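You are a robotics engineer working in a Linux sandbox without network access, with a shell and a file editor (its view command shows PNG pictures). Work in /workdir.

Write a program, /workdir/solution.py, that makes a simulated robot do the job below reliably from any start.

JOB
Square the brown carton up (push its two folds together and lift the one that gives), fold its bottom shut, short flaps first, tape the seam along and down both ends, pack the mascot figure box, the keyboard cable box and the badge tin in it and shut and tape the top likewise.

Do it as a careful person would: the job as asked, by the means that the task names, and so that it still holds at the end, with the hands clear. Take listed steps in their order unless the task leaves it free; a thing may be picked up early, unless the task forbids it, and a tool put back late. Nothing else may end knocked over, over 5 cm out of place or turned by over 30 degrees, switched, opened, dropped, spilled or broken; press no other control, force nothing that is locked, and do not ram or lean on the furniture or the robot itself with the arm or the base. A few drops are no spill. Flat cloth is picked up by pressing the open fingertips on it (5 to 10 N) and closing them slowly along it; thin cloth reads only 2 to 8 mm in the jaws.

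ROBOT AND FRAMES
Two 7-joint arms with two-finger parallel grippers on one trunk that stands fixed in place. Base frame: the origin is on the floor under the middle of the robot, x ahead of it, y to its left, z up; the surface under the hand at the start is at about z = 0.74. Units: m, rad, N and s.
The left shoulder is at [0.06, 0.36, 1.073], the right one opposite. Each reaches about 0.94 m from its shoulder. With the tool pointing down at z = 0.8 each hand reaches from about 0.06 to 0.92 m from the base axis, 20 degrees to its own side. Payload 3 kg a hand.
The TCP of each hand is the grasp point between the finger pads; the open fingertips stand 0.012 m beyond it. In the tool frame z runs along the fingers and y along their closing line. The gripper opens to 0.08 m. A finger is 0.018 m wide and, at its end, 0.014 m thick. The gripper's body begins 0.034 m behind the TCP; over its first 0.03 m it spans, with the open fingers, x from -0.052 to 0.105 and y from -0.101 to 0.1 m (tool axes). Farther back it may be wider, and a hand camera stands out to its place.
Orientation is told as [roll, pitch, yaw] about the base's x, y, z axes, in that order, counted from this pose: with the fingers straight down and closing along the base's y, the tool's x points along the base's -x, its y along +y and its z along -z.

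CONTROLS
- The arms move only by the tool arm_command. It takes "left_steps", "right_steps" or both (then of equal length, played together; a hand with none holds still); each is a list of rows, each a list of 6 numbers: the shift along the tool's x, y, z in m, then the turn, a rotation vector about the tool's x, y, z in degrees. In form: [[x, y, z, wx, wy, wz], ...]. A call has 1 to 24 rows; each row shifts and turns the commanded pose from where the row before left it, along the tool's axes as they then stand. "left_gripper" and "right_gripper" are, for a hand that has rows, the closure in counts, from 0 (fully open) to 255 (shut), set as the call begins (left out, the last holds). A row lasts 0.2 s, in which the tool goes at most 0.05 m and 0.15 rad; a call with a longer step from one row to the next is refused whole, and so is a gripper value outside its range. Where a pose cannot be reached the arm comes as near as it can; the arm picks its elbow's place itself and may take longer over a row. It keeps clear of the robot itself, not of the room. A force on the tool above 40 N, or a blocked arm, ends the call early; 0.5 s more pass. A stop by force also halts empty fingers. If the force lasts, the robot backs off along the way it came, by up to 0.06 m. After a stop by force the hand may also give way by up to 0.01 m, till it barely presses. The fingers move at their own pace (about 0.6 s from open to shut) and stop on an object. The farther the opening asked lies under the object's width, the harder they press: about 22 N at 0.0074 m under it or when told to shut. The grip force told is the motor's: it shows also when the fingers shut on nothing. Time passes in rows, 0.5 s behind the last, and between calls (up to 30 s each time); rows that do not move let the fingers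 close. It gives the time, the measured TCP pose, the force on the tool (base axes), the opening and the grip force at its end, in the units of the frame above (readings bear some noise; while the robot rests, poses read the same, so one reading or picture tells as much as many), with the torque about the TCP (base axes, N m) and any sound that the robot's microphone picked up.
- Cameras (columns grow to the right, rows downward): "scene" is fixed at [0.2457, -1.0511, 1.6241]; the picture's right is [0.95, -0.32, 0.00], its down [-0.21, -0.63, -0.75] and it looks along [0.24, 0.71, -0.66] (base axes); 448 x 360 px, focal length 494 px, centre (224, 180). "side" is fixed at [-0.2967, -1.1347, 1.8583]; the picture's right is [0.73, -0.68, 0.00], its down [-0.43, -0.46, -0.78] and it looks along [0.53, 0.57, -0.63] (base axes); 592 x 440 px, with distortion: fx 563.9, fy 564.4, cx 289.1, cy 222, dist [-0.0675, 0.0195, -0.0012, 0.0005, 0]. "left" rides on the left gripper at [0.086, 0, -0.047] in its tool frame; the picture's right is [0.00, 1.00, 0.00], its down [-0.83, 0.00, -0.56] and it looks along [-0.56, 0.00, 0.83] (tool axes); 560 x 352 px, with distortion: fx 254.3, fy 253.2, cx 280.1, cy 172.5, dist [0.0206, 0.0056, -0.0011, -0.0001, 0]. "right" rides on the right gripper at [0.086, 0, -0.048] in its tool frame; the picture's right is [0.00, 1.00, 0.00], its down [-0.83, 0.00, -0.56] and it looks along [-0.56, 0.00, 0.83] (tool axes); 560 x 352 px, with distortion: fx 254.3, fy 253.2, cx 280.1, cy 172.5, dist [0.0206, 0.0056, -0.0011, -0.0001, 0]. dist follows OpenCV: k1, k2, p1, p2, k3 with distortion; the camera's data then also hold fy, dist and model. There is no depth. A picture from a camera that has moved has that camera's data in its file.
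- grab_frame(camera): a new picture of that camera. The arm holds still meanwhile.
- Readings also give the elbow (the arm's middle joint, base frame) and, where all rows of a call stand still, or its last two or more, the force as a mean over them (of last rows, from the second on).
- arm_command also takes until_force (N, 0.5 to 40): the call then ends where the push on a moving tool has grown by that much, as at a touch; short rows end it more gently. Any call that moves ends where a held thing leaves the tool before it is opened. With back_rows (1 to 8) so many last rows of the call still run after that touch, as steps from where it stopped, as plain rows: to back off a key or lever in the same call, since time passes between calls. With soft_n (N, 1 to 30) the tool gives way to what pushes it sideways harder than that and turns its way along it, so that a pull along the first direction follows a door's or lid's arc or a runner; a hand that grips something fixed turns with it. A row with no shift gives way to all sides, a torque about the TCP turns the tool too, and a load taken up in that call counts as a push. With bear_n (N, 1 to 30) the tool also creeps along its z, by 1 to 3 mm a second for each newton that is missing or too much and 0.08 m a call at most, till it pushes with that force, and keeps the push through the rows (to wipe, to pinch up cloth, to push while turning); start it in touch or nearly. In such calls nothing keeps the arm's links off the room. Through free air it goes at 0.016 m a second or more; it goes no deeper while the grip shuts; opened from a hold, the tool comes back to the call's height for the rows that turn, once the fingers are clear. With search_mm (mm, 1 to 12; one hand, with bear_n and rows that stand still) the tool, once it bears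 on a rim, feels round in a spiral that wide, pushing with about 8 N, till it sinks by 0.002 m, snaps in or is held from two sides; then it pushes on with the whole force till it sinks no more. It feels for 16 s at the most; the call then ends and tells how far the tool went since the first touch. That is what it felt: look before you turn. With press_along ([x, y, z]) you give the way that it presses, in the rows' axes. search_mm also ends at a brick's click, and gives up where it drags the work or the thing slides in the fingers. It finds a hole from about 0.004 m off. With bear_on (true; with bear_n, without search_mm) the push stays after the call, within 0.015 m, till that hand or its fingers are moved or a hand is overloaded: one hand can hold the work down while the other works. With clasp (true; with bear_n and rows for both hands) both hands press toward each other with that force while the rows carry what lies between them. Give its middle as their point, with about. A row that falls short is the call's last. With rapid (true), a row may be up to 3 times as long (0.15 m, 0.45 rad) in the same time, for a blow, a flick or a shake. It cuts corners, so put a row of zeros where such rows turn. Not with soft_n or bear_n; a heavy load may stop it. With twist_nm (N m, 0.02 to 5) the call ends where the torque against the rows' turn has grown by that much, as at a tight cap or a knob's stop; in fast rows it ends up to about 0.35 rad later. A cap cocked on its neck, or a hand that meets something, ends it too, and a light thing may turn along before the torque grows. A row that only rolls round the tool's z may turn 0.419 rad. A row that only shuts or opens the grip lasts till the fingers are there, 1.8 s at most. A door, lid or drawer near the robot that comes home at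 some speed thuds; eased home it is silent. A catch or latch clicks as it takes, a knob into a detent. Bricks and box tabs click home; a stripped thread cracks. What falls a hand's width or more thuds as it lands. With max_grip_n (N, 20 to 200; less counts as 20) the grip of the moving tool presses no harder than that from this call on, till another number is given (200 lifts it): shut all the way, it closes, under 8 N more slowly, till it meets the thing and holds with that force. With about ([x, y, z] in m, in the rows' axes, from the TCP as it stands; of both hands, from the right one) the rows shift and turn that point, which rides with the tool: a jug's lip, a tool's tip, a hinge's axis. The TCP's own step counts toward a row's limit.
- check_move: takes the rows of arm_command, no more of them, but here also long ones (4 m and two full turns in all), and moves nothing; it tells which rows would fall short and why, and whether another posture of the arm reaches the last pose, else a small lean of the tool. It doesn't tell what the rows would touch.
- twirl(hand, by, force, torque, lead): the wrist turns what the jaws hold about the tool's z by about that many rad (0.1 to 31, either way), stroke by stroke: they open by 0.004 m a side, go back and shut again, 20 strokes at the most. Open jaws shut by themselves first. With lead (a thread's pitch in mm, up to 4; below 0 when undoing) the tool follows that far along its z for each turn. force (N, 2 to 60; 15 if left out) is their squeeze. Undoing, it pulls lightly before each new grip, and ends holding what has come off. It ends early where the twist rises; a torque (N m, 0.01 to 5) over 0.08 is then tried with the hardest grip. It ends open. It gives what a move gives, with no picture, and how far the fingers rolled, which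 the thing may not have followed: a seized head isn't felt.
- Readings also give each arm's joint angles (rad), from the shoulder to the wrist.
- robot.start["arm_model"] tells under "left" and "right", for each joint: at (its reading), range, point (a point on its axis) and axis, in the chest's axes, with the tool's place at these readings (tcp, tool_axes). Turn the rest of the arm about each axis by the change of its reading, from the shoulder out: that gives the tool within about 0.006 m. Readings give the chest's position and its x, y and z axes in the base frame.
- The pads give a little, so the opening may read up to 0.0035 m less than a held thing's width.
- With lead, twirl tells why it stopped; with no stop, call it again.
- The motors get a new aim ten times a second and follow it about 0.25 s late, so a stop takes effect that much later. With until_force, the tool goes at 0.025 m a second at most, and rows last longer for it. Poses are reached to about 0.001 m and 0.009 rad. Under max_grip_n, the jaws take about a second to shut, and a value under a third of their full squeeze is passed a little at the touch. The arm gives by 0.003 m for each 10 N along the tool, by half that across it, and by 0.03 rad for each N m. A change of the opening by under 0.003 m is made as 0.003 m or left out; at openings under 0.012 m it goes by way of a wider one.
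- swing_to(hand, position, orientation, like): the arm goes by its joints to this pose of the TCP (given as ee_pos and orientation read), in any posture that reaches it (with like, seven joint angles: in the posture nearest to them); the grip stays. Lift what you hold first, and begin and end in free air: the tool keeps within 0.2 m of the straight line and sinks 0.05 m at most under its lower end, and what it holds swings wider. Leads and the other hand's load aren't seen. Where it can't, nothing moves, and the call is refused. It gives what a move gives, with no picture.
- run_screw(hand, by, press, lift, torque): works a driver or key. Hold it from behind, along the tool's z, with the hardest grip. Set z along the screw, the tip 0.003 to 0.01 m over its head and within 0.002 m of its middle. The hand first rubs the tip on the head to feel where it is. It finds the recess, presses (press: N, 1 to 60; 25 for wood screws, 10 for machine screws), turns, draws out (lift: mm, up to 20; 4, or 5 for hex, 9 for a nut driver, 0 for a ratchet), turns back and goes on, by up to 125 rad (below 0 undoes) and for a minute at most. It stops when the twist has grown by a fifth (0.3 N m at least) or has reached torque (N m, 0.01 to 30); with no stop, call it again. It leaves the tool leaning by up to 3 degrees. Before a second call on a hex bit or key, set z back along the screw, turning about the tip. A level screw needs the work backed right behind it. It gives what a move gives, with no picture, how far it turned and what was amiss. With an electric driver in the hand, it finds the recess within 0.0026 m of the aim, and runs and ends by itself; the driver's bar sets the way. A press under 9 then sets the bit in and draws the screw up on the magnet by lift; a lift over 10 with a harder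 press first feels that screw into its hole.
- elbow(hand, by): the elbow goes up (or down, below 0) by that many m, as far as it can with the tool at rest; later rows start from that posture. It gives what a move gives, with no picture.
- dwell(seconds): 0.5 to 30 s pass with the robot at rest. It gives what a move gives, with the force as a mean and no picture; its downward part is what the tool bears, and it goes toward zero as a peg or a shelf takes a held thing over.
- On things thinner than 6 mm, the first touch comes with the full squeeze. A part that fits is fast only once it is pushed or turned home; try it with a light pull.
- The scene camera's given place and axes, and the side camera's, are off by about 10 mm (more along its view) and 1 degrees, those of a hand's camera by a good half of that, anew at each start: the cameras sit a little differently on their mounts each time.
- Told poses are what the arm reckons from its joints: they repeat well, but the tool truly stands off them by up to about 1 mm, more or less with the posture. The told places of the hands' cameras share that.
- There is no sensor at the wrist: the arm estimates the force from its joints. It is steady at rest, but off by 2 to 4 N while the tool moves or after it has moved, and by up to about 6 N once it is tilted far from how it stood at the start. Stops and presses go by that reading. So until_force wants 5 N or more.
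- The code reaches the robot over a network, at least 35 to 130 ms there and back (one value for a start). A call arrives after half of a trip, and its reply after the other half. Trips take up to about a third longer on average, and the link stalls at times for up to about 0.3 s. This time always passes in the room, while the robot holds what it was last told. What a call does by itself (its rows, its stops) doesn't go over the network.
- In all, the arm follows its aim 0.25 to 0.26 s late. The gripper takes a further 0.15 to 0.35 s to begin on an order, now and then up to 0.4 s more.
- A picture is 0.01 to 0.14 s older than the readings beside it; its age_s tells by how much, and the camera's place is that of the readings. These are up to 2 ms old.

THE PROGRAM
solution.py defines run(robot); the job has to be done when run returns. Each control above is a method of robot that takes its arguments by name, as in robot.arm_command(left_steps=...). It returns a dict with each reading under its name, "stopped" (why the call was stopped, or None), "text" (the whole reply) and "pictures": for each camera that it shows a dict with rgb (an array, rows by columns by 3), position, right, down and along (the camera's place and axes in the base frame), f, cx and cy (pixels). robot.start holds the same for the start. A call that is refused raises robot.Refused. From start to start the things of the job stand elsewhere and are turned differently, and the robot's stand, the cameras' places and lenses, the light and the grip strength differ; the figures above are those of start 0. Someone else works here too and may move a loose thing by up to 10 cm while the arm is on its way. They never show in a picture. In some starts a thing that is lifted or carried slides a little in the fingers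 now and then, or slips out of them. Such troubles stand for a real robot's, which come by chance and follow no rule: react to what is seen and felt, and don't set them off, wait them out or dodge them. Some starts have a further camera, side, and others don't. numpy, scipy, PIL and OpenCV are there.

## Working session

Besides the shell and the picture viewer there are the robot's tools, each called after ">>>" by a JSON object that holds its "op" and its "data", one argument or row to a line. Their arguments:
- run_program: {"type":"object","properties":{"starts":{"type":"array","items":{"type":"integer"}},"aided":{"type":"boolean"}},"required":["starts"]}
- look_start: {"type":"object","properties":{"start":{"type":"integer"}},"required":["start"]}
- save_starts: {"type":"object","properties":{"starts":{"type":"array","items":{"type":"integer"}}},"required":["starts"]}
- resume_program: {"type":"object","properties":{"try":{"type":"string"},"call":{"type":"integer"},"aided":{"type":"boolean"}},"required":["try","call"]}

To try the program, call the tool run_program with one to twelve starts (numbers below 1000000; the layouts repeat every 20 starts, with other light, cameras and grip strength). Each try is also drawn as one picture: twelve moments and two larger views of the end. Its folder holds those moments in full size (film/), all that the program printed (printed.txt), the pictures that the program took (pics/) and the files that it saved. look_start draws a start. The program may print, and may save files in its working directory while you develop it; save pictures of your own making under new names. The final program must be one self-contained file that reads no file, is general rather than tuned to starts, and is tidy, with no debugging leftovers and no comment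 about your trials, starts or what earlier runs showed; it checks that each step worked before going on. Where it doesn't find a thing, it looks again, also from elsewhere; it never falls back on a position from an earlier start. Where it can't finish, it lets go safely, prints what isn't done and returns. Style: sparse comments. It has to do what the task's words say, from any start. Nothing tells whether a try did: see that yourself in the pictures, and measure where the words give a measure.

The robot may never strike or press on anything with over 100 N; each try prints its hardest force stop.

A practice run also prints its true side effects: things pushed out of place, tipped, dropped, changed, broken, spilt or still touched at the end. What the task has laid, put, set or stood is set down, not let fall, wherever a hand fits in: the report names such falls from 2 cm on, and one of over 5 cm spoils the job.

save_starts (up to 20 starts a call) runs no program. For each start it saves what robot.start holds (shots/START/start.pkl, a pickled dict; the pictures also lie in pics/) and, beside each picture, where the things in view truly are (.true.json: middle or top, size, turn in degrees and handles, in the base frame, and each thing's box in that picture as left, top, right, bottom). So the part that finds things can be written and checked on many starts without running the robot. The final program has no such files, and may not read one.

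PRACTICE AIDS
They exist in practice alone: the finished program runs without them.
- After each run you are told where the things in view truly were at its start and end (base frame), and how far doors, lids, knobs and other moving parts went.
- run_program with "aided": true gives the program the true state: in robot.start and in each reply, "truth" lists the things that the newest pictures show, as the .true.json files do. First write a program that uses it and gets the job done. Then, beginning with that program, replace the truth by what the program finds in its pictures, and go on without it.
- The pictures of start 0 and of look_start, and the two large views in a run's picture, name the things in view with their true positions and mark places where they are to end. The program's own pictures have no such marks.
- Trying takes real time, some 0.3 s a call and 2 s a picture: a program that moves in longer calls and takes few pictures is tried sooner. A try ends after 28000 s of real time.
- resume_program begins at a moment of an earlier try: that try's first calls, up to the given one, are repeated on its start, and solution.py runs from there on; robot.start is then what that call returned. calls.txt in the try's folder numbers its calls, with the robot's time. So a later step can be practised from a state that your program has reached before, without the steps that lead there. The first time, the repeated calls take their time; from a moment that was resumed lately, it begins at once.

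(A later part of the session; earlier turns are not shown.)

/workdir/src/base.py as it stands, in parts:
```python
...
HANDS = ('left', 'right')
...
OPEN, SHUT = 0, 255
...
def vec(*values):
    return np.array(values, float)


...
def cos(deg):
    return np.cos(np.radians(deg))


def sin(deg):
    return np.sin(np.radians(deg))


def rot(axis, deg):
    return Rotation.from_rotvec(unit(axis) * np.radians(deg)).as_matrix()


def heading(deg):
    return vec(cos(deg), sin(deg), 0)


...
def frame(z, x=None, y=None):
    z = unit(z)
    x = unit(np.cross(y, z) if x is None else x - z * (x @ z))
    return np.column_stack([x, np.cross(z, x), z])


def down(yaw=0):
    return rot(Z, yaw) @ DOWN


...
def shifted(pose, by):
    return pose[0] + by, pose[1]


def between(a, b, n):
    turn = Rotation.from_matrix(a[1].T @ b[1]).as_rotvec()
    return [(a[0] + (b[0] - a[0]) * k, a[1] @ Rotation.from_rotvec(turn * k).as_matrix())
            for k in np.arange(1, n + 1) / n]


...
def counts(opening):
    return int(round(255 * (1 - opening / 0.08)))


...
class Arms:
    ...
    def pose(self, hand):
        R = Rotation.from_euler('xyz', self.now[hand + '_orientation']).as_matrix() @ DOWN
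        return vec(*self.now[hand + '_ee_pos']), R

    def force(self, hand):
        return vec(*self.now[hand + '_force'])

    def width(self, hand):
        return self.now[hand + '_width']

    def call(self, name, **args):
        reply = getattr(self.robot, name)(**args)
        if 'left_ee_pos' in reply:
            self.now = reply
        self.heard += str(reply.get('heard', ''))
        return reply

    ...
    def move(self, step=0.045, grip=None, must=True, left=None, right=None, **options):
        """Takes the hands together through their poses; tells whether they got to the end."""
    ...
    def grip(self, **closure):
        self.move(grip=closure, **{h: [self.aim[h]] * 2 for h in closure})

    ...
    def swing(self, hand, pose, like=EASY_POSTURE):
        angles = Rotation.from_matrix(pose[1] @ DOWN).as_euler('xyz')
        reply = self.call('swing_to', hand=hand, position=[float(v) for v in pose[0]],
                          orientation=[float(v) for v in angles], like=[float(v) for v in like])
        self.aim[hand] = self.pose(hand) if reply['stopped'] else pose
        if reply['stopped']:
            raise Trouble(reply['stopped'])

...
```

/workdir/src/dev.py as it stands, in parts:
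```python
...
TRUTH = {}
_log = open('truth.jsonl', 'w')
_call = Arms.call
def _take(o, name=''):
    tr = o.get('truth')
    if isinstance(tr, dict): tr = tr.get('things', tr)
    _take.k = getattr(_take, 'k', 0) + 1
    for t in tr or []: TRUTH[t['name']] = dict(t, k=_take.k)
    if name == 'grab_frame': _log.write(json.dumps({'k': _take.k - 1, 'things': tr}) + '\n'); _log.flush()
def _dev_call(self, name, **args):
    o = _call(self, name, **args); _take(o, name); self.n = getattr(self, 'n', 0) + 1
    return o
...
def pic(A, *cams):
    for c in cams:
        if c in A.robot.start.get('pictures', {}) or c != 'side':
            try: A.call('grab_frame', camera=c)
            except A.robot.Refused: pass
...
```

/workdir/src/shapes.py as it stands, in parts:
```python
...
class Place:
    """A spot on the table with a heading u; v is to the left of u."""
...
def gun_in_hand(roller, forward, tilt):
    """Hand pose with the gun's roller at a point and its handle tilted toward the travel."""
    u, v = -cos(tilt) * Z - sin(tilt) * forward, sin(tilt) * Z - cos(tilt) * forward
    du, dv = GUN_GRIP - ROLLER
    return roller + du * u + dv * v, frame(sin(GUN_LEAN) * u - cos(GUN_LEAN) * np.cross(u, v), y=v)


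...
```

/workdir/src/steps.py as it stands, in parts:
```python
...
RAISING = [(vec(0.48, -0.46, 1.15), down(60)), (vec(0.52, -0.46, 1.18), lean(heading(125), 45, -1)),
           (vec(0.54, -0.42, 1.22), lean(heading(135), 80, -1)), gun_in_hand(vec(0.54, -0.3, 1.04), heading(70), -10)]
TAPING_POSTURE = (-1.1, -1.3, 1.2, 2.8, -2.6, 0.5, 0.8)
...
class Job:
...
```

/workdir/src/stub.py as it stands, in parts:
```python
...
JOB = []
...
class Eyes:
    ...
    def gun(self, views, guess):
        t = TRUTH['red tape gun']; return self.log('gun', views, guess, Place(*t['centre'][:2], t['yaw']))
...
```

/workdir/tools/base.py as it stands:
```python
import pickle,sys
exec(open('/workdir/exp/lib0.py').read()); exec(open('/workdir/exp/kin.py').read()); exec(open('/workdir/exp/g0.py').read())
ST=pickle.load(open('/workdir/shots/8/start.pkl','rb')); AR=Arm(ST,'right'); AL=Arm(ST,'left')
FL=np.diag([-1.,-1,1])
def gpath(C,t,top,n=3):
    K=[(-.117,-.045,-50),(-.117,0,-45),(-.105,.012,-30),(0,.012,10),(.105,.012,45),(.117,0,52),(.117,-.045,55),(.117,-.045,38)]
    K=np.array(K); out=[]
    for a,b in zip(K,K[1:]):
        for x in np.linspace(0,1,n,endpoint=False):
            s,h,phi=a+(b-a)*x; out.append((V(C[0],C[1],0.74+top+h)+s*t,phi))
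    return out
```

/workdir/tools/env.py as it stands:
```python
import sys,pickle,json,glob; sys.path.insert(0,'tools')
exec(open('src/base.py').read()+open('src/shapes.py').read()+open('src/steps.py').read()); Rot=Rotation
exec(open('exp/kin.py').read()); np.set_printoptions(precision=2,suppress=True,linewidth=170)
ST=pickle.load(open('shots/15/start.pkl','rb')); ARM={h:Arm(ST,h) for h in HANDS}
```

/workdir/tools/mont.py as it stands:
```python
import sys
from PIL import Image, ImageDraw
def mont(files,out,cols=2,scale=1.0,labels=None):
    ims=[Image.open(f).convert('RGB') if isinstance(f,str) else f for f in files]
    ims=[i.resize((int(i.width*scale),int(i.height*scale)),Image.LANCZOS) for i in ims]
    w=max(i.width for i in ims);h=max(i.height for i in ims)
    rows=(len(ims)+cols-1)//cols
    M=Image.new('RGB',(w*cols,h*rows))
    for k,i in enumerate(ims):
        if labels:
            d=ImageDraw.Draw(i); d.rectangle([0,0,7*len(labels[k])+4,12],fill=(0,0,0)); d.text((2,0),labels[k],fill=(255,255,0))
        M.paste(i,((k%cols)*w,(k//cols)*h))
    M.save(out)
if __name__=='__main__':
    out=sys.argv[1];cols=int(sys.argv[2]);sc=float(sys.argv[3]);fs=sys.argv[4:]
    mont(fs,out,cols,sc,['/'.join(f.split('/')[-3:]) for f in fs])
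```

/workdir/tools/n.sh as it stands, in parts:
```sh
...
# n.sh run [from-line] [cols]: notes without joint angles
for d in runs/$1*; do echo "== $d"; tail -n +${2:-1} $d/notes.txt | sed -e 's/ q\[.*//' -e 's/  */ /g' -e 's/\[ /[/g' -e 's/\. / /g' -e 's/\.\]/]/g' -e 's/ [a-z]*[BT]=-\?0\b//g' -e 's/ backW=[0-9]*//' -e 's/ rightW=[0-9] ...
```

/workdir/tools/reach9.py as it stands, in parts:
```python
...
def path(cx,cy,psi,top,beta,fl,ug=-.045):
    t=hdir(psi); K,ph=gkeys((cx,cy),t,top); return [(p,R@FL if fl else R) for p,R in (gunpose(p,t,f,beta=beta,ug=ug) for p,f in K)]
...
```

>>> {"op": "run_program", "data": {
  "starts": [1,6,11,14]
}}

```text
start 1: the program ran to its end; ended at 103 s after 36 calls; force stops 0; side effects: none; picture: runs/058_start1/film.png
truly, at the start (base frame, m): brown carton middle [0.544, -0.041, 0.742], turned -106.0 degrees; mascot figure box middle [0.609, 0.194, 0.767], turned 95.0 degrees; brown carton inside top [0.501, -0.029, 0.818], turned -106.0 degrees; keyboard cable box middle [0.704, 0.196, 0.762], turned 91.0 degrees; badge tin middle [0.799, 0.198, 0.761], turned 91.0 degrees; brown carton back wall middle [0.503, -0.185, 0.751], turned to 178.0 degrees (shut 90.0, open 0.0); brown carton right wall middle [0.494, -0.214, 0.744], turned to 2.0 degrees (shut 90.0, open 0.0); brown carton back top flap middle [0.588, -0.21, 0.751], turned to 0.0 degrees (shut 90.0, open 0.0); brown carton back bottom flap middle [0.417, -0.161, 0.751], turned to 0.0 degrees (shut 90.0, open 0.0); brown carton right top flap middle [0.576, -0.238, 0.744], turned to -0.0 degrees (shut 90.0, open 0.0); brown carton right bottom flap middle [0.413, -0.191, 0.744], turned to -0.0 degrees (shut 90.0, open 0.0); brown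 carton left wall middle [0.552, -0.012, 0.748], turned to 2.0 degrees (shut 90.0, open 0.0); brown carton front top flap middle [0.629, -0.066, 0.742], turned to 0.0 degrees (shut 90.0, open 0.0); brown carton front bottom flap middle [0.458, -0.017, 0.742], turned to 0.0 degrees (shut 90.0, open 0.0); brown carton left top flap middle [0.634, -0.036, 0.748], turned to 0.0 degrees (shut 90.0, open 0.0); brown carton left bottom flap middle [0.47, 0.011, 0.748], turned to 0.0 degrees (shut 90.0, open 0.0)
truly, at the end (base frame, m): brown carton middle [0.544, -0.041, 0.742], turned -106.0 degrees; mascot figure box middle [0.609, 0.194, 0.767], turned 95.0 degrees; brown carton inside top [0.501, -0.029, 0.818], turned -106.0 degrees; keyboard cable box middle [0.704, 0.196, 0.762], turned 91.0 degrees; badge tin middle [0.799, 0.198, 0.761], turned 91.0 degrees; red tape gun middle [0.616, -0.411, 0.769], turned 13.0 degrees
truly, parts that move: brown carton back wall turns from 90 (shut) to 0 (open) degrees: 178 at the start, 178 to 178 on the way, 178 at the end; brown carton right wall turns from 90 (shut) to 0 (open) degrees: 2 at the start, 2 to 2 on the way, 2 at the end; brown carton back top flap turns from 90 (shut) to 0 (open) degrees: 0 at the start, 0 to 0 on the way, 0 at the end; brown carton back bottom flap turns from 90 (shut) to 0 (open) degrees: 0 at the start, 0 to 0 on the way, 0 at the end; brown carton right top flap turns from 90 (shut) to 0 (open) degrees: -0 at the start, -0 to -0 on the way, -0 at the end; brown carton right bottom flap turns from 90 (shut) to 0 (open) degrees: -0 at the start, -0 to -0 on the way, -0 at the end; brown carton left wall turns from 90 (shut) to 0 (open) degrees: 2 at the start, 2 to 2 on the way, 2 at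 the end; brown carton front top flap turns from 90 (shut) to 0 (open) degrees: 0 at the start, 0 to 0 on the way, 0 at the end

start 6: the program ran to its end; ended at 101 s after 36 calls; force stops 0; side effects: none; picture: runs/058_start6/film.png
truly, at the start (base frame, m): brown carton middle [0.564, -0.187, 0.742], turned -114.0 degrees; mascot figure box middle [0.735, 0.062, 0.767], turned -90.0 degrees; brown carton inside top [0.523, -0.169, 0.818], turned -114.0 degrees; keyboard cable box middle [0.64, 0.068, 0.762], turned -94.0 degrees; badge tin middle [0.545, 0.075, 0.761], turned -94.0 degrees; brown carton back wall middle [0.502, -0.323, 0.751], turned to 178.0 degrees (shut 90.0, open 0.0); brown carton back bottom flap middle [0.421, -0.287, 0.751], turned to 0.0 degrees (shut 90.0, open 0.0); prize board middle [0.64, 0.068, 0.743], turned -94.0 degrees; brown carton right wall middle [0.489, -0.351, 0.744], turned to 2.0 degrees (shut 90.0, open 0.0); brown carton left wall middle [0.576, -0.159, 0.748], turned to 2.0 degrees (shut 90.0, open 0.0); brown carton back top flap middle [0.583, -0.36, 0.751], turned to 0.0 degrees (shut 90.0, open 0.0); brown carton right bottom flap middle [0.412, -0.316, 0.744], turned to -0.0 degrees (shut 90.0, open 0.0); brown carton front bottom flap middle [0.483, -0.15, 0.742], turned to 0.0 degrees (shut 90.0, open 0.0); brown carton left bottom flap middle [0.499, -0.124, 0.748], turned to 0.0 degrees (shut 90.0, open 0.0); brown carton right top flap middle [0.567, -0.386, 0.744], turned to -0.0 degrees (shut 90.0, open 0.0); brown carton front top flap middle [0.645, -0.223, 0.742], turned to 0.0 degrees (shut 90.0, open 0.0)
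truly, at the end (base frame, m): brown carton middle [0.564, -0.187, 0.742], turned -114.0 degrees; mascot figure box middle [0.735, 0.062, 0.767], turned -90.0 degrees; brown carton inside top [0.523, -0.169, 0.818], turned -114.0 degrees; keyboard cable box middle [0.64, 0.068, 0.762], turned -94.0 degrees; badge tin middle [0.545, 0.075, 0.761], turned -94.0 degrees; red tape gun middle [0.609, -0.524, 0.769], turned 9.0 degrees; brown carton right wall middle [0.489, -0.351, 0.744], turned to 2.0 degrees (shut 90.0, open 0.0); brown carton right top flap middle [0.567, -0.386, 0.744], turned to -0.0 degrees (shut 90.0, open 0.0); brown carton back wall middle [0.502, -0.323, 0.751], turned to 178.0 degrees (shut 90.0, open 0.0); brown carton back top flap middle [0.583, -0.36, 0.751], turned to 0.0 degrees (shut 90.0, open 0.0); brown carton right bottom flap middle [0.412, -0.316, 0.744], turned to -0.0 degrees (shut 90.0, open 0.0); brown carton back bottom flap middle [0.421, -0.287, 0.751], turned to 0.0 degrees (shut 90.0, open 0.0)
truly, parts that move: brown carton back wall turns from 90 (shut) to 0 (open) degrees: 178 at the start, 178 to 178 on the way, 178 at the end; brown carton back bottom flap turns from 90 (shut) to 0 (open) degrees: 0 at the start, 0 to 0 on the way, 0 at the end; brown carton right wall turns from 90 (shut) to 0 (open) degrees: 2 at the start, 2 to 2 on the way, 2 at the end; brown carton left wall turns from 90 (shut) to 0 (open) degrees: 2 at the start, 2 to 2 on the way, 2 at the end; brown carton back top flap turns from 90 (shut) to 0 (open) degrees: 0 at the start, 0 to 0 on the way, 0 at the end; brown carton right bottom flap turns from 90 (shut) to 0 (open) degrees: -0 at the start, -0 to -0 on the way, -0 at the end; brown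 carton front bottom flap turns from 90 (shut) to 0 (open) degrees: 0 at the start, 0 to 0 on the way, 0 at the end; brown carton left bottom flap turns from 90 (shut) to 0 (open) degrees: 0 at the start, 0 to 0 on the way, 0 at the end

start 11: the program ran to its end; ended at 106 s after 38 calls; force stops 0; side effects: none; picture: runs/058_start11/film.png
truly, at the start (base frame, m): brown carton middle [0.544, -0.069, 0.742], turned -32.0 degrees; mascot figure box middle [0.696, 0.164, 0.767], turned -92.0 degrees; brown carton inside top [0.52, -0.107, 0.818], turned -32.0 degrees; keyboard cable box middle [0.602, 0.173, 0.762], turned -96.0 degrees; badge tin middle [0.507, 0.182, 0.761], turned -96.0 degrees; prize board middle [0.602, 0.173, 0.743], turned -96.0 degrees; brown carton back bottom flap middle [0.623, -0.225, 0.751], turned to 0.0 degrees (shut 90.0, open 0.0); red tape gun middle [0.566, -0.414, 0.769], turned 11.0 degrees; brown carton right bottom flap middle [0.651, -0.237, 0.744], turned to -0.0 degrees (shut 90.0, open 0.0); brown carton back wall middle [0.671, -0.149, 0.751], turned to 178.0 degrees (shut 90.0, open 0.0); brown carton front bottom flap middle [0.497, -0.145, 0.742], turned to 0.0 degrees (shut 90.0, open 0.0); brown carton left bottom flap middle [0.473, -0.125, 0.748], turned to 0.0 degrees (shut 90.0, open 0.0); purple lead middle [0.705, 0.395, 0.743]; brown carton left top flap middle [0.564, 0.018, 0.748], turned to 0.0 degrees (shut 90.0, open 0.0); brown carton left wall middle [0.519, -0.053, 0.748], turned to 2.0 degrees (shut 90.0, open 0.0); brown carton back top flap middle [0.718, -0.074, 0.751], turned to 0.0 degrees (shut 90.0, open 0.0)
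truly, at the end (base frame, m): brown carton middle [0.544, -0.069, 0.742], turned -32.0 degrees; mascot figure box middle [0.696, 0.164, 0.767], turned -92.0 degrees; brown carton inside top [0.52, -0.107, 0.818], turned -32.0 degrees; keyboard cable box middle [0.602, 0.173, 0.762], turned -96.0 degrees; badge tin middle [0.507, 0.182, 0.761], turned -96.0 degrees; red tape gun middle [0.566, -0.414, 0.769], turned 11.0 degrees
truly, parts that move: brown carton back bottom flap turns from 90 (shut) to 0 (open) degrees: 0 at the start, 0 to 0 on the way, 0 at the end; brown carton right bottom flap turns from 90 (shut) to 0 (open) degrees: -0 at the start, -0 to -0 on the way, -0 at the end; brown carton back wall turns from 90 (shut) to 0 (open) degrees: 178 at the start, 178 to 178 on the way, 178 at the end; brown carton front bottom flap turns from 90 (shut) to 0 (open) degrees: 0 at the start, 0 to 0 on the way, 0 at the end; brown carton left bottom flap turns from 90 (shut) to 0 (open) degrees: 0 at the start, 0 to 0 on the way, 0 at the end; brown carton left top flap turns from 90 (shut) to 0 (open) degrees: 0 at the start, 0 to 0 on the way, 0 at the end; brown carton left wall turns from 90 (shut) to 0 (open) degrees: 2 at the start, 2 to 2 on the way, 2 at the end; brown carton back top flap turns from 90 (shut) to 0 (open) degrees: 0 at the start, 0 to 0 on the way, 0 at the end

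start 14: the program ran to its end; ended at 156 s after 59 calls; force stops 0; side effects: none; picture: runs/058_start14/film.png
truly, at the start (base frame, m): brown carton middle [0.549, -0.143, 0.742], turned -102.0 degrees; mascot figure box middle [0.664, 0.101, 0.767], turned -98.0 degrees; brown carton inside top [0.506, -0.134, 0.818], turned -102.0 degrees; keyboard cable box middle [0.571, 0.12, 0.762], turned -102.0 degrees; badge tin middle [0.478, 0.139, 0.761], turned -102.0 degrees; brown carton back wall middle [0.519, -0.29, 0.751], turned to 178.0 degrees (shut 90.0, open 0.0); brown carton back bottom flap middle [0.432, -0.272, 0.751], turned to 0.0 degrees (shut 90.0, open 0.0); brown carton right wall middle [0.512, -0.32, 0.744], turned to 2.0 degrees (shut 90.0, open 0.0); brown carton right bottom flap middle [0.429, -0.302, 0.744], turned to -0.0 degrees (shut 90.0, open 0.0); prize board middle [0.571, 0.12, 0.743], turned -102.0 degrees; brown carton back top flap middle [0.606, -0.308, 0.751], turned to 0.0 degrees (shut 90.0, open 0.0); brown carton right top flap middle [0.596, -0.337, 0.744], turned to -0.0 degrees (shut 90.0, open 0.0); brown carton front bottom flap middle [0.463, -0.125, 0.742], turned to 0.0 degrees (shut 90.0, open 0.0); brown carton left wall middle [0.556, -0.114, 0.748], turned to 2.0 degrees (shut 90.0, open 0.0); brown carton left bottom flap middle [0.473, -0.096, 0.748], turned to 0.0 degrees (shut 90.0, open 0.0); brown carton front top flap middle [0.636, -0.161, 0.742], turned to 0.0 degrees (shut 90.0, open 0.0)
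truly, at the end (base frame, m): brown carton middle [0.549, -0.143, 0.742], turned -102.0 degrees; mascot figure box middle [0.664, 0.101, 0.767], turned -98.0 degrees; brown carton inside top [0.506, -0.134, 0.818], turned -102.0 degrees; keyboard cable box middle [0.571, 0.12, 0.762], turned -102.0 degrees; badge tin middle [0.478, 0.139, 0.761], turned -102.0 degrees; prize board middle [0.571, 0.12, 0.743], turned -102.0 degrees; red tape gun middle [0.616, -0.475, 0.769], turned 7.0 degrees; brown carton right wall middle [0.512, -0.32, 0.744], turned to 2.0 degrees (shut 90.0, open 0.0); brown carton back wall middle [0.519, -0.29, 0.751], turned to 178.0 degrees (shut 90.0, open 0.0); brown carton right bottom flap middle [0.429, -0.302, 0.744], turned to -0.0 degrees (shut 90.0, open 0.0); purple lead middle [0.705, 0.345, 0.743]; brown carton right top flap middle [0.596, -0.337, 0.744], turned to -0.0 degrees (shut 90.0, open 0.0); brown carton left wall middle [0.556, -0.114, 0.748], turned to 2.0 degrees (shut 90.0, open 0.0); brown carton left bottom flap middle [0.473, -0.096, 0.748], turned to 0.0 degrees (shut 90.0, open 0.0); brown carton back bottom flap middle [0.432, -0.272, 0.751], turned to 0.0 degrees (shut 90.0, open 0.0); brown carton back top flap middle [0.606, -0.308, 0.751], turned to 0.0 degrees (shut 90.0, open 0.0)
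truly, parts that move: brown carton back wall turns from 90 (shut) to 0 (open) degrees: 178 at the start, 178 to 178 on the way, 178 at the end; brown carton back bottom flap turns from 90 (shut) to 0 (open) degrees: 0 at the start, 0 to 0 on the way, 0 at the end; brown carton right wall turns from 90 (shut) to 0 (open) degrees: 2 at the start, 2 to 2 on the way, 2 at the end; brown carton right bottom flap turns from 90 (shut) to 0 (open) degrees: -0 at the start, -0 to -0 on the way, -0 at the end; brown carton back top flap turns from 90 (shut) to 0 (open) degrees: 0 at the start, 0 to 0 on the way, 0 at the end; brown carton right top flap turns from 90 (shut) to 0 (open) degrees: -0 at the start, -0 to -0 on the way, -0 at the end; brown carton front bottom flap turns from 90 (shut) to 0 (open) degrees: 0 at the start, 0 to 0 on the way, 0 at the end; brown carton left wall turns from 90 (shut) to 0 (open) degrees: 2 at the start, 2 to 2 on the way, 2 at the end
```

```bash
cd /workdir; for s in 14 6; do grep -v -E "TRY|bear" runs/058_start$s/notes.txt | sed -e 's/ | .* q\[[^]]*\]/ /' -e 's/  */ /g' | cut -c1-290; done; grep -h RESULT runs/058_start1/notes.txt runs/058_start11/notes.txt | sed 's/ | .*//' | cut -c1-290
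```

```text
5 swung [-0.9 -1.1 1. 2.7 -2.6 0.5 0.5]
6 ready [-0.3 -0.8 0.5 2.7 -2.9 0.7 0.3]
8 FAIL [ 0.2 -0.7 0. 2.8 -2.9 0.8 -0. ]
11 RESULT (0.510,-0.090,92) bottom (['arms.move(right=[at(-0.18, 0.07, -10), at(-0.155, 0, -25), a', 'raise Trouble(why)'], 'right', ['row 1 (row 1: joint 5 at its end (1 is at the shoulder); short by 0.02 m and 0.0 rad)']) [-0.1 -0.4 -0.2 2.3 -0.1 1.3 -1.2]
16 swung [-0.9 -1.1 1. 2.7 -2.6 0.5 0.5]
17 ready [-0.3 -0.8 0.5 2.7 -2.8 0.7 0.3]
19 FAIL [-0.3 -0.7 0.5 2.8 -2.9 0.8 0.3]
22 RESULT (0.510,-0.090,92) top (['arms.move(right=[at(-0.18, 0.07, -10), at(-0.155, 0, -25), a', 'raise Trouble(why)'], 'right', ['row 1 (row 1: joint 5 at its end (1 is at the shoulder); short by 0.01 m and 0.017 rad)']) [-0.1 -0.4 -0.2 2.3 -0.1 1.3 -1.2]
27 swung [-0.9 -1.1 1. 2.7 -2.6 0.5 0.5]
28 ready [-0.8 -0.9 1. 2.6 -2.8 0.6 0.6]
34 on top [-0.9 -0.7 1.3 2.7 -2.4 0.9 0.4]
37 edge [0.3 4. 3. ] [-1.1 -1. 1.8 1.9 -1.9 0.5 -0.9]
39 lid [ 0.4 0.3 -0.1] [-1.1 -1. 1.8 1.9 -1.9 0.5 -0.9]
42 down [0.3 4. 3. ] [-1.3 -1.2 1.9 1.7 -1.7 0.5 -1.2]
43 cut [0.3 4. 3. ] [-1.2 -1.2 1.8 2. -1.8 0.6 -0.7]
44 off [-1.2 -1.2 1.9 1.8 -1.7 0.6 -0.9]
48 lowered [-0.5 -0.4 0.2 2.3 0.1 1.3 -1.4]
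48 RESULT (0.570,-0.090,86) bottom ok [-0.5 -0.4 0.2 2.3 0.1 1.3 -1.4]
53 swung [-0.9 -1.1 1. 2.7 -2.6 0.5 0.5]
54 ready [-0.1 -0.5 0.3 2.6 -2.9 0.8 0.1]
56 FAIL [-0.1 -0.5 0.3 2.6 -2.9 0.8 0.1]
59 RESULT (0.570,-0.090,92) top (['arms.move(right=[at(-0.18, 0.07, -10), at(-0.155, 0, -25), a', 'raise Trouble(why)'], 'right', ['row 1 (row 1: joint 5 at its end (1 is at the shoulder); short by 0.045 m and 0.017 rad)']) [-0.2 -0.4 -0. 2.3 -0. 1.3 -1.3]
5 swung [-0.9 -1.1 1. 2.7 -2.6 0.5 0.5]
6 FAIL [-0.3 -0.7 0.3 2.8 -2.9 0.8 0.1]
9 RESULT (0.510,-0.190,92) bottom (['arms.move(right=gun_in_hand(self.box.at(-0.13, 0, 0.3), self', 'raise Trouble(why)'], 'right', ['row 2 (row 2: joint 5 at its end (1 is at the shoulder); short by 0.003 m and 0.052 rad)']) [-0.3 -0.4 0. 2.3 0. 1.3 -1.3]
14 swung [-0.9 -1.1 1. 2.7 -2.6 0.5 0.5]
15 FAIL [-0.3 -0.7 0.3 2.8 -2.9 0.8 0.1]
18 RESULT (0.510,-0.190,92) top (['arms.move(right=gun_in_hand(self.box.at(-0.13, 0, 0.3), self', 'raise Trouble(why)'], 'right', ['row 2 (row 2: joint 5 at its end (1 is at the shoulder); short by 0.003 m and 0.052 rad)']) [-0.3 -0.4 0. 2.3 0. 1.3 -1.3]
23 swung [-0.9 -1.1 1. 2.7 -2.6 0.5 0.5]
24 FAIL [-0.6 -0.7 0.6 2.7 -2.9 0.7 0.3]
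27 RESULT (0.570,-0.190,86) bottom (['arms.move(right=gun_in_hand(self.box.at(-0.13, 0, 0.3), self', 'raise Trouble(why)'], 'right', ['row 2 (row 2: joint 5 at its end (1 is at the shoulder); short by 0.016 m and 0.105 rad)']) [-0.4 -0.4 0.1 2.3 0.1 1.3 -1.3]
32 swung [-0.9 -1.1 1. 2.7 -2.6 0.5 0.5]
33 FAIL [-0.4 -0.6 0.4 2.7 -2.9 0.8 0.2]
36 RESULT (0.570,-0.190,92) top (['arms.move(right=gun_in_hand(self.box.at(-0.13, 0, 0.3), self', 'raise Trouble(why)'], 'right', ['row 2 (row 2: joint 5 at its end (1 is at the shoulder); short by 0.009 m and 0.052 rad)']) [-0.3 -0.4 0.1 2.3 0. 1.3 -1.3]
9 RESULT (0.510,-0.240,92) bottom (['arms.move(right=gun_in_hand(self.box.at(-0.13, 0, 0.3), self', 'raise Trouble(why)'], 'right', ['row 2 (row 2: joint 5 at its end (1 is at the shoulder); short by 0.02 m and 0.105 rad)'])
18 RESULT (0.510,-0.240,92) top (['arms.move(right=gun_in_hand(self.box.at(-0.13, 0, 0.3), self', 'raise Trouble(why)'], 'right', ['row 2 (row 2: joint 5 at its end (1 is at the shoulder); short by 0.02 m and 0.105 rad)'])
27 RESULT (0.570,-0.240,86) bottom (['arms.move(right=gun_in_hand(self.box.at(-0.13, 0, 0.3), self', 'raise Trouble(why)'], 'right', ['row 2 (row 2: joint 5 at its end (1 is at the shoulder); short by 0.04 m and 0.14 rad)'])
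36 RESULT (0.570,-0.240,92) top (['arms.move(right=gun_in_hand(self.box.at(-0.13, 0, 0.3), self', 'raise Trouble(why)'], 'right', ['row 2 (row 2: joint 5 at its end (1 is at the shoulder); short by 0.025 m and 0.105 rad)'])
9 RESULT (0.510,-0.140,92) bottom (['arms.move(right=gun_in_hand(self.box.at(-0.13, 0, 0.3), self', 'raise Trouble(why)'], 'right', ['row 3 (row 3: joint 5 at its end (1 is at the shoulder); short by 0.008 m and 0.105 rad)'])
18 RESULT (0.510,-0.140,92) top (['arms.move(right=gun_in_hand(self.box.at(-0.13, 0, 0.3), self', 'raise Trouble(why)'], 'right', ['row 3 (row 3: joint 5 at its end (1 is at the shoulder); short by 0.008 m and 0.105 rad)'])
29 RESULT (0.570,-0.140,86) bottom (['arms.move(right=[at(-0.18, 0.07, -10), at(-0.155, 0, -25), a', 'raise Trouble(why)'], 'right', ['row 1 (row 1: joint 5 at its end (1 is at the shoulder); short by 0.025 m and 0.017 rad)'])
38 RESULT (0.570,-0.140,92) top (['arms.move(right=gun_in_hand(self.box.at(-0.13, 0, 0.3), self', 'raise Trouble(why)'], 'right', ['row 3 (row 3: joint 5 at its end (1 is at the shoulder); short by 0.02 m and 0.122 rad)'])
```

```bash
cd /workdir
python3 - <<'E'
import sys,glob; sys.path.insert(0,'tools')
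from mont import mont
from PIL import Image
fs=[f for s in (0,3,7,11,13,16,19,2,5) for f in glob.glob(f'shots/{s}/pics/*side*.png')][:3]+glob.glob('shots/11/pics/*scene*.png')
print(fs)
mont([Image.open(f).convert('RGB') for f in fs],'v/a.png',2,1,[f for f in fs])
E
```

```text
['shots/0/pics/000_side.png', 'shots/3/pics/000_side.png', 'shots/7/pics/000_side.png', 'shots/11/pics/000_scene.png']
```

View /workdir/runs/058_start14/film.png

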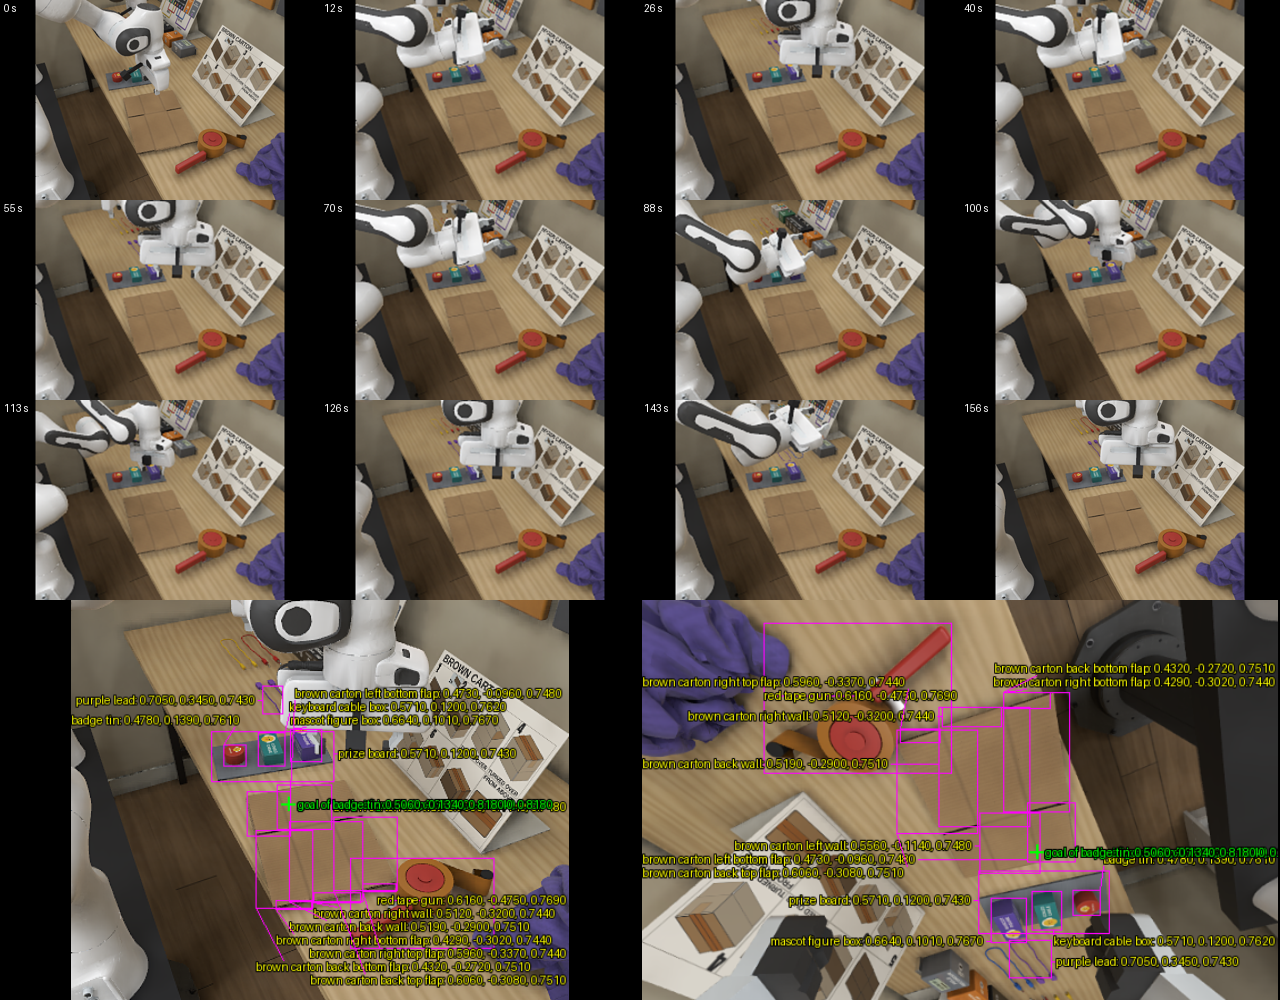

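View /workdir/v/a.png

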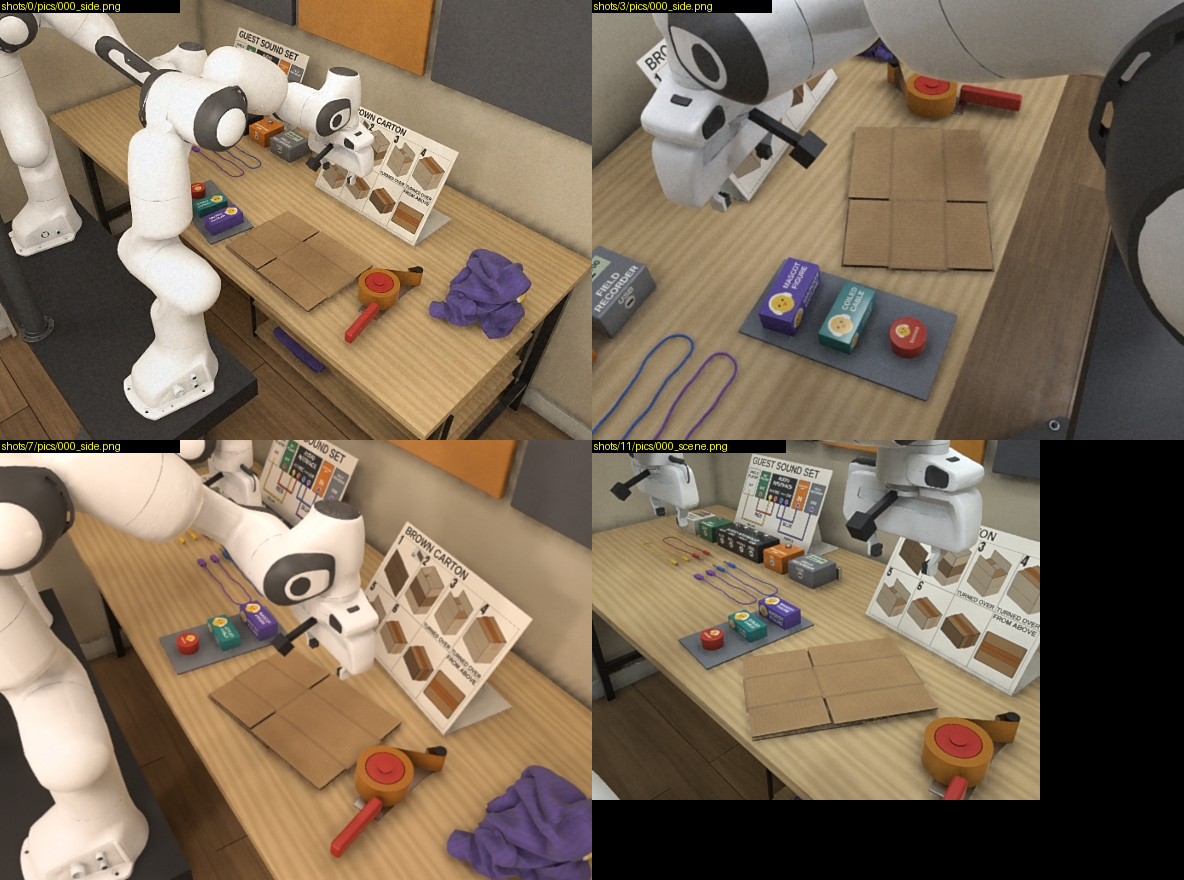

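```bash
cd /workdir; cat runs/050*/why.txt | cut -c1-250; cat runs/050*/printed.txt | sed -n '15,42p'; cat tools/reach5.py
```

```text
row 1, 2, 3, 4, 5, 6, 7, 8, 9, 10, 11 (row 1: the arm would meet the robot's body; short by 0.142 m and 0.262 rad; another posture of the arm reaches the last pose)
row 1, 2, 3, 4, 5, 6, 7, 8 (row 1: the arm would meet the robot's body; short by 0.139 m and 0.297 rad; another posture of the arm reaches the last pose)
row 1, 2, 3, 4, 5, 6 (row 1: the arm would meet the robot's body; short by 0.194 m and 0.297 rad; another posture of the arm reaches the last pose)
row 1, 2, 3, 4, 5, 6, 7 (row 1: the arm would meet the robot's body; short by 0.126 m and 0.279 rad; another posture of the arm reaches the last pose)
psi 68
  0.46 1B1B 1B1B 1B1B 1B1B 1B1B 1B1B
  0.48 1B1B 1B1B 1B1B 1B1B 1B1B 1B1B
  0.5 1B1B 1B1B 1B1B 1B1B 1B1B 1B1B
  0.52 1B1B 1B1B 1B1B 1B1B 1B1B ....
  0.56 .... 2B.. .... .... .... ....
  0.6 .... .... .... .... .... ....
psi 76
  0.46 1B1B 1B1B 1B1B 1B1B 1B1B 1B1B
  0.48 1B1B 1B1B 1B1B 1B1B 1B1B 1B1B
  0.5 2B1B 2B1B 1B1B 2B1B 1B1B 2B..
  0.52 2B1B 2B1B 2B1B 2B1B .... ....
  0.56 .... .... .... .... .... ....
  0.6 .... .... .... .... .... ....
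psi 84
  0.46 1j1B 1B1B 1B1B 1B1B 1B1B 2B1B
  0.48 2B1B 2B1B 2B1B 2B1B 2B1B 2B..
  0.5 .... ..1B 2B1B 2B1B .... ....
  0.52 .... .... .... .... .... ....
  0.56 .... .... .... .... .... ....
  0.6 .... .... .... .... .... ....
psi 92
  0.46 7B1B 2B1B 2B1B 2B1B 2B1B ....
  0.48 .... .... .... .... .... ....
  0.5 .... .... .... .... .... ....
  0.52 .... .... .... .... .... ....
  0.56 .... .... .... .... .... ....
  0.6 .... .... .... .... .... ....
exec(open('/workdir/tools/clear.py').read())
for beta,ug,fl in ((-22,-.085,0),(0,-.045,1),(-12,-.045,1),(-24,-.045,1)):
 for psi,xs in ((75,(.48,.52,.56,.6)),(90,(.48,.52,.56,.6)),(105,(.48,.52,.56,.6))):
  for cy in (-.1,-.24):
    row=[]
    for cx in xs:
        t=hdir(psi); r=[]
        for top in (.179,.108):
            K,ph=gkeys((cx,cy),t,top); P=[gunpose(p,t,f,beta=beta,ug=ug) for p,f in K]
            b,Q,P=best(AR,[(p,R@FL if fl else R) for p,R in P],2)
            r.append(f'{b*1000:4.0f}'+('JBRO'[P.min(0).argmin()] if Q is not None else '?'))
        row.append(f'{cx}:'+''.join(r))
    print(beta,fl,psi,cy,'  '.join(row))
```

```bash
cd /workdir; python3 - <<'E'
d=open('src/dev.py').read()
d=d.replace("    o = _call(self, name, **args); _take(o, name);","    q0 = {h: list(self.now[h + '_joint angles']) for h in HANDS}; t0 = self.now['t']\n    o = _call(self, name, **args); _take(o, name)\n    if name in ('arm_command', 'swing_to', 'elbow'): _rows.write(json.dumps([name, args, q0, {h: list(o[h + '_joint angles']) for h in HANDS}, o['t'] - t0, [str(v) for k, v in o.items() if 'reach' in k]]) + '\\n'); _rows.flush()\n   ")
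d=d.replace("_call = Arms.call","_rows = open('rows.jsonl', 'w')\n_call = Arms.call")
open('src/dev.py','w').write(d)
E
cat > exp/t3.py <<'E'
def grip_test(J, ug, zg, beta, flip):
    A = J.arms; t = TRUTH['red tape gun']; gun = Place(*t['centre'][:2], t['yaw'])
    Rg = frame(sin(beta) * X - cos(beta) * Z, y=Y * flip); pg = vec(ug, -.016, zg)   # hand in gun frame (origin on the table)
    def hand(p, G): return p + G @ pg, G @ Rg
    G0 = np.column_stack([gun.u, gun.v, Z]); p0 = gun.at()
    def rel(tag):
        t = TRUTH['red tape gun']; p, R = A.pose('right'); c = Rg @ R.T @ (vec(*t['centre']) - p) + pg
        print(tag, 'F', A.force('right').round(), 'w', round(A.width('right') * 1000, 1), 'G', round(A.now['right_grasp_force']), 'centre', (c * 1000).round(1), 'M', vec(*A.now['right_wrist_torque']).round(2))
    A.swing('right', (vec(.5, -.45, 1.1), down(0)))
    if flip < 0: A.move(right=(vec(.5, -.45, 1.05), down(100)))
    A.move(right=[hand(p0 + .15 * Z, G0), hand(p0 + .04 * Z, G0)], grip={'right': counts(.05)}); A.move(.008, right=hand(p0, G0)); pic(A, 'side'); rel('at'); A.grip(right=SHUT); rel('shut')
    A.move(.01, right=hand(p0 + .03 * Z, G0)); rel('lift3')
    A.move(right=hand(p0 + .3 * Z, G0)); pic(A, 'side'); rel('lift')
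    def at(r, f, phi):
        u, v = -cos(phi) * Z - sin(phi) * f, sin(phi) * Z - cos(phi) * f; G = np.column_stack([u, v, np.cross(u, v)])
        return hand(r - G @ vec(.1415, -.049, .029), G)
    f = heading(175)
    path = [hand(p0 + .3 * Z, G0), hand(vec(.55, -.42, 1.05), rot(Z, -50 if flip > 0 else 0) @ rot(Y, 30)), at(vec(.6, -.2, .9), f, 0)]
    A.move(right=path[1:]); pic(A, 'side'); rel('hung')
    for phi in (45, -30):
        A.move(right=at(vec(.58, -.2, .78), f, phi)); pic(A, 'side'); rel(f'free{phi}')
        for z in (.758, .754, .750, .745, .740, .735):
            A.move(.004, right=at(vec(.58, -.2, z), f, phi)); rel(z)
        pic(A, 'side'); A.move(right=at(vec(.58, -.2, .80), f, phi)); rel('off')
    A.move(right=path[::-1]); A.move(.02, right=hand(p0 + .004 * Z, G0)); A.grip(right=counts(.05)); A.move(right=hand(p0 + .2 * Z, G0)); pic(A, 'side')
    if flip < 0: A.move(right=(vec(.5, -.45, 1.05), down(100)))
def run(robot):
    J = Job(robot); JOB.append(J); A = J.arms; _take(robot.start)
    A.swing('left', (vec(.45, .4, 1.15), down(-30)))
    if abs(robot.start['right_ee_pos'][0] - .6148) < .002:
        for a in ((-.052, .031, -16, 1), (-.112, .034, 45, -1)):
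            print(a)
            try: grip_test(J, *a)
            except Trouble as e: print('TROUBLE', e, [str(v) for k, v in A.now.items() if 'reach' in k]); break
        return
    def slow(p):
        path = between(A.aim['right'], p, int(np.ceil(max(np.linalg.norm(p[0] - A.aim['right'][0]) / .03, Rotation.from_matrix(p[1].T @ A.aim['right'][1]).magnitude() / .12))))
        for x in path:
            if not A.move(right=x, must=False): return
    def still(n): A.move(right=[A.aim['right']] * n)
    A.swing('right', (vec(.5, -.45, 1.15), down(0))); still(1); still(5)
    A.call('elbow', hand='right', by=-.08); still(1); still(5); still(20)
    for i in range(4): A.move(right=[shifted(A.aim['right'], .001 * (k % 2) * Z) for k in range(1, 7)])
    for p in RAISING: slow(p)
    for i in range(3): A.call('elbow', hand='right', by=-.06)
    still(10); A.swing('right', RAISING[-1], TAPING_POSTURE); still(10)
    for i in range(3): A.move(right=[shifted(A.aim['right'], .001 * (k % 2) * Z) for k in range(1, 7)])
    for i in range(2): A.call('elbow', hand='right', by=-.06)
    b = Place(.55, -.15, 78)
    for s, h, f in [(-.15, .05, -20), (-.14, -.055, -46), (-.114, 0, -46), (-.105, .007, -26), (-.07, .007, -12), (.04, .007, 20)]: slow(gun_in_hand(b.at(s, 0, .179 + h), b.u, f))
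E
./mk.sh src/base.py src/shapes.py src/dev.py src/stub.py src/steps.py exp/t3.py; python3 -c "import ast;ast.parse(open('solution.py').read())"; grep -n "def on_gun" -A2 src/shapes.py
```

```text
124:def on_gun(gun, above=0):
125-    return gun.at(*GUN_GRIP, 0.031 + above), frame(sin(GUN_LEAN) * gun.u - cos(GUN_LEAN) * Z, y=gun.v)
126-
```

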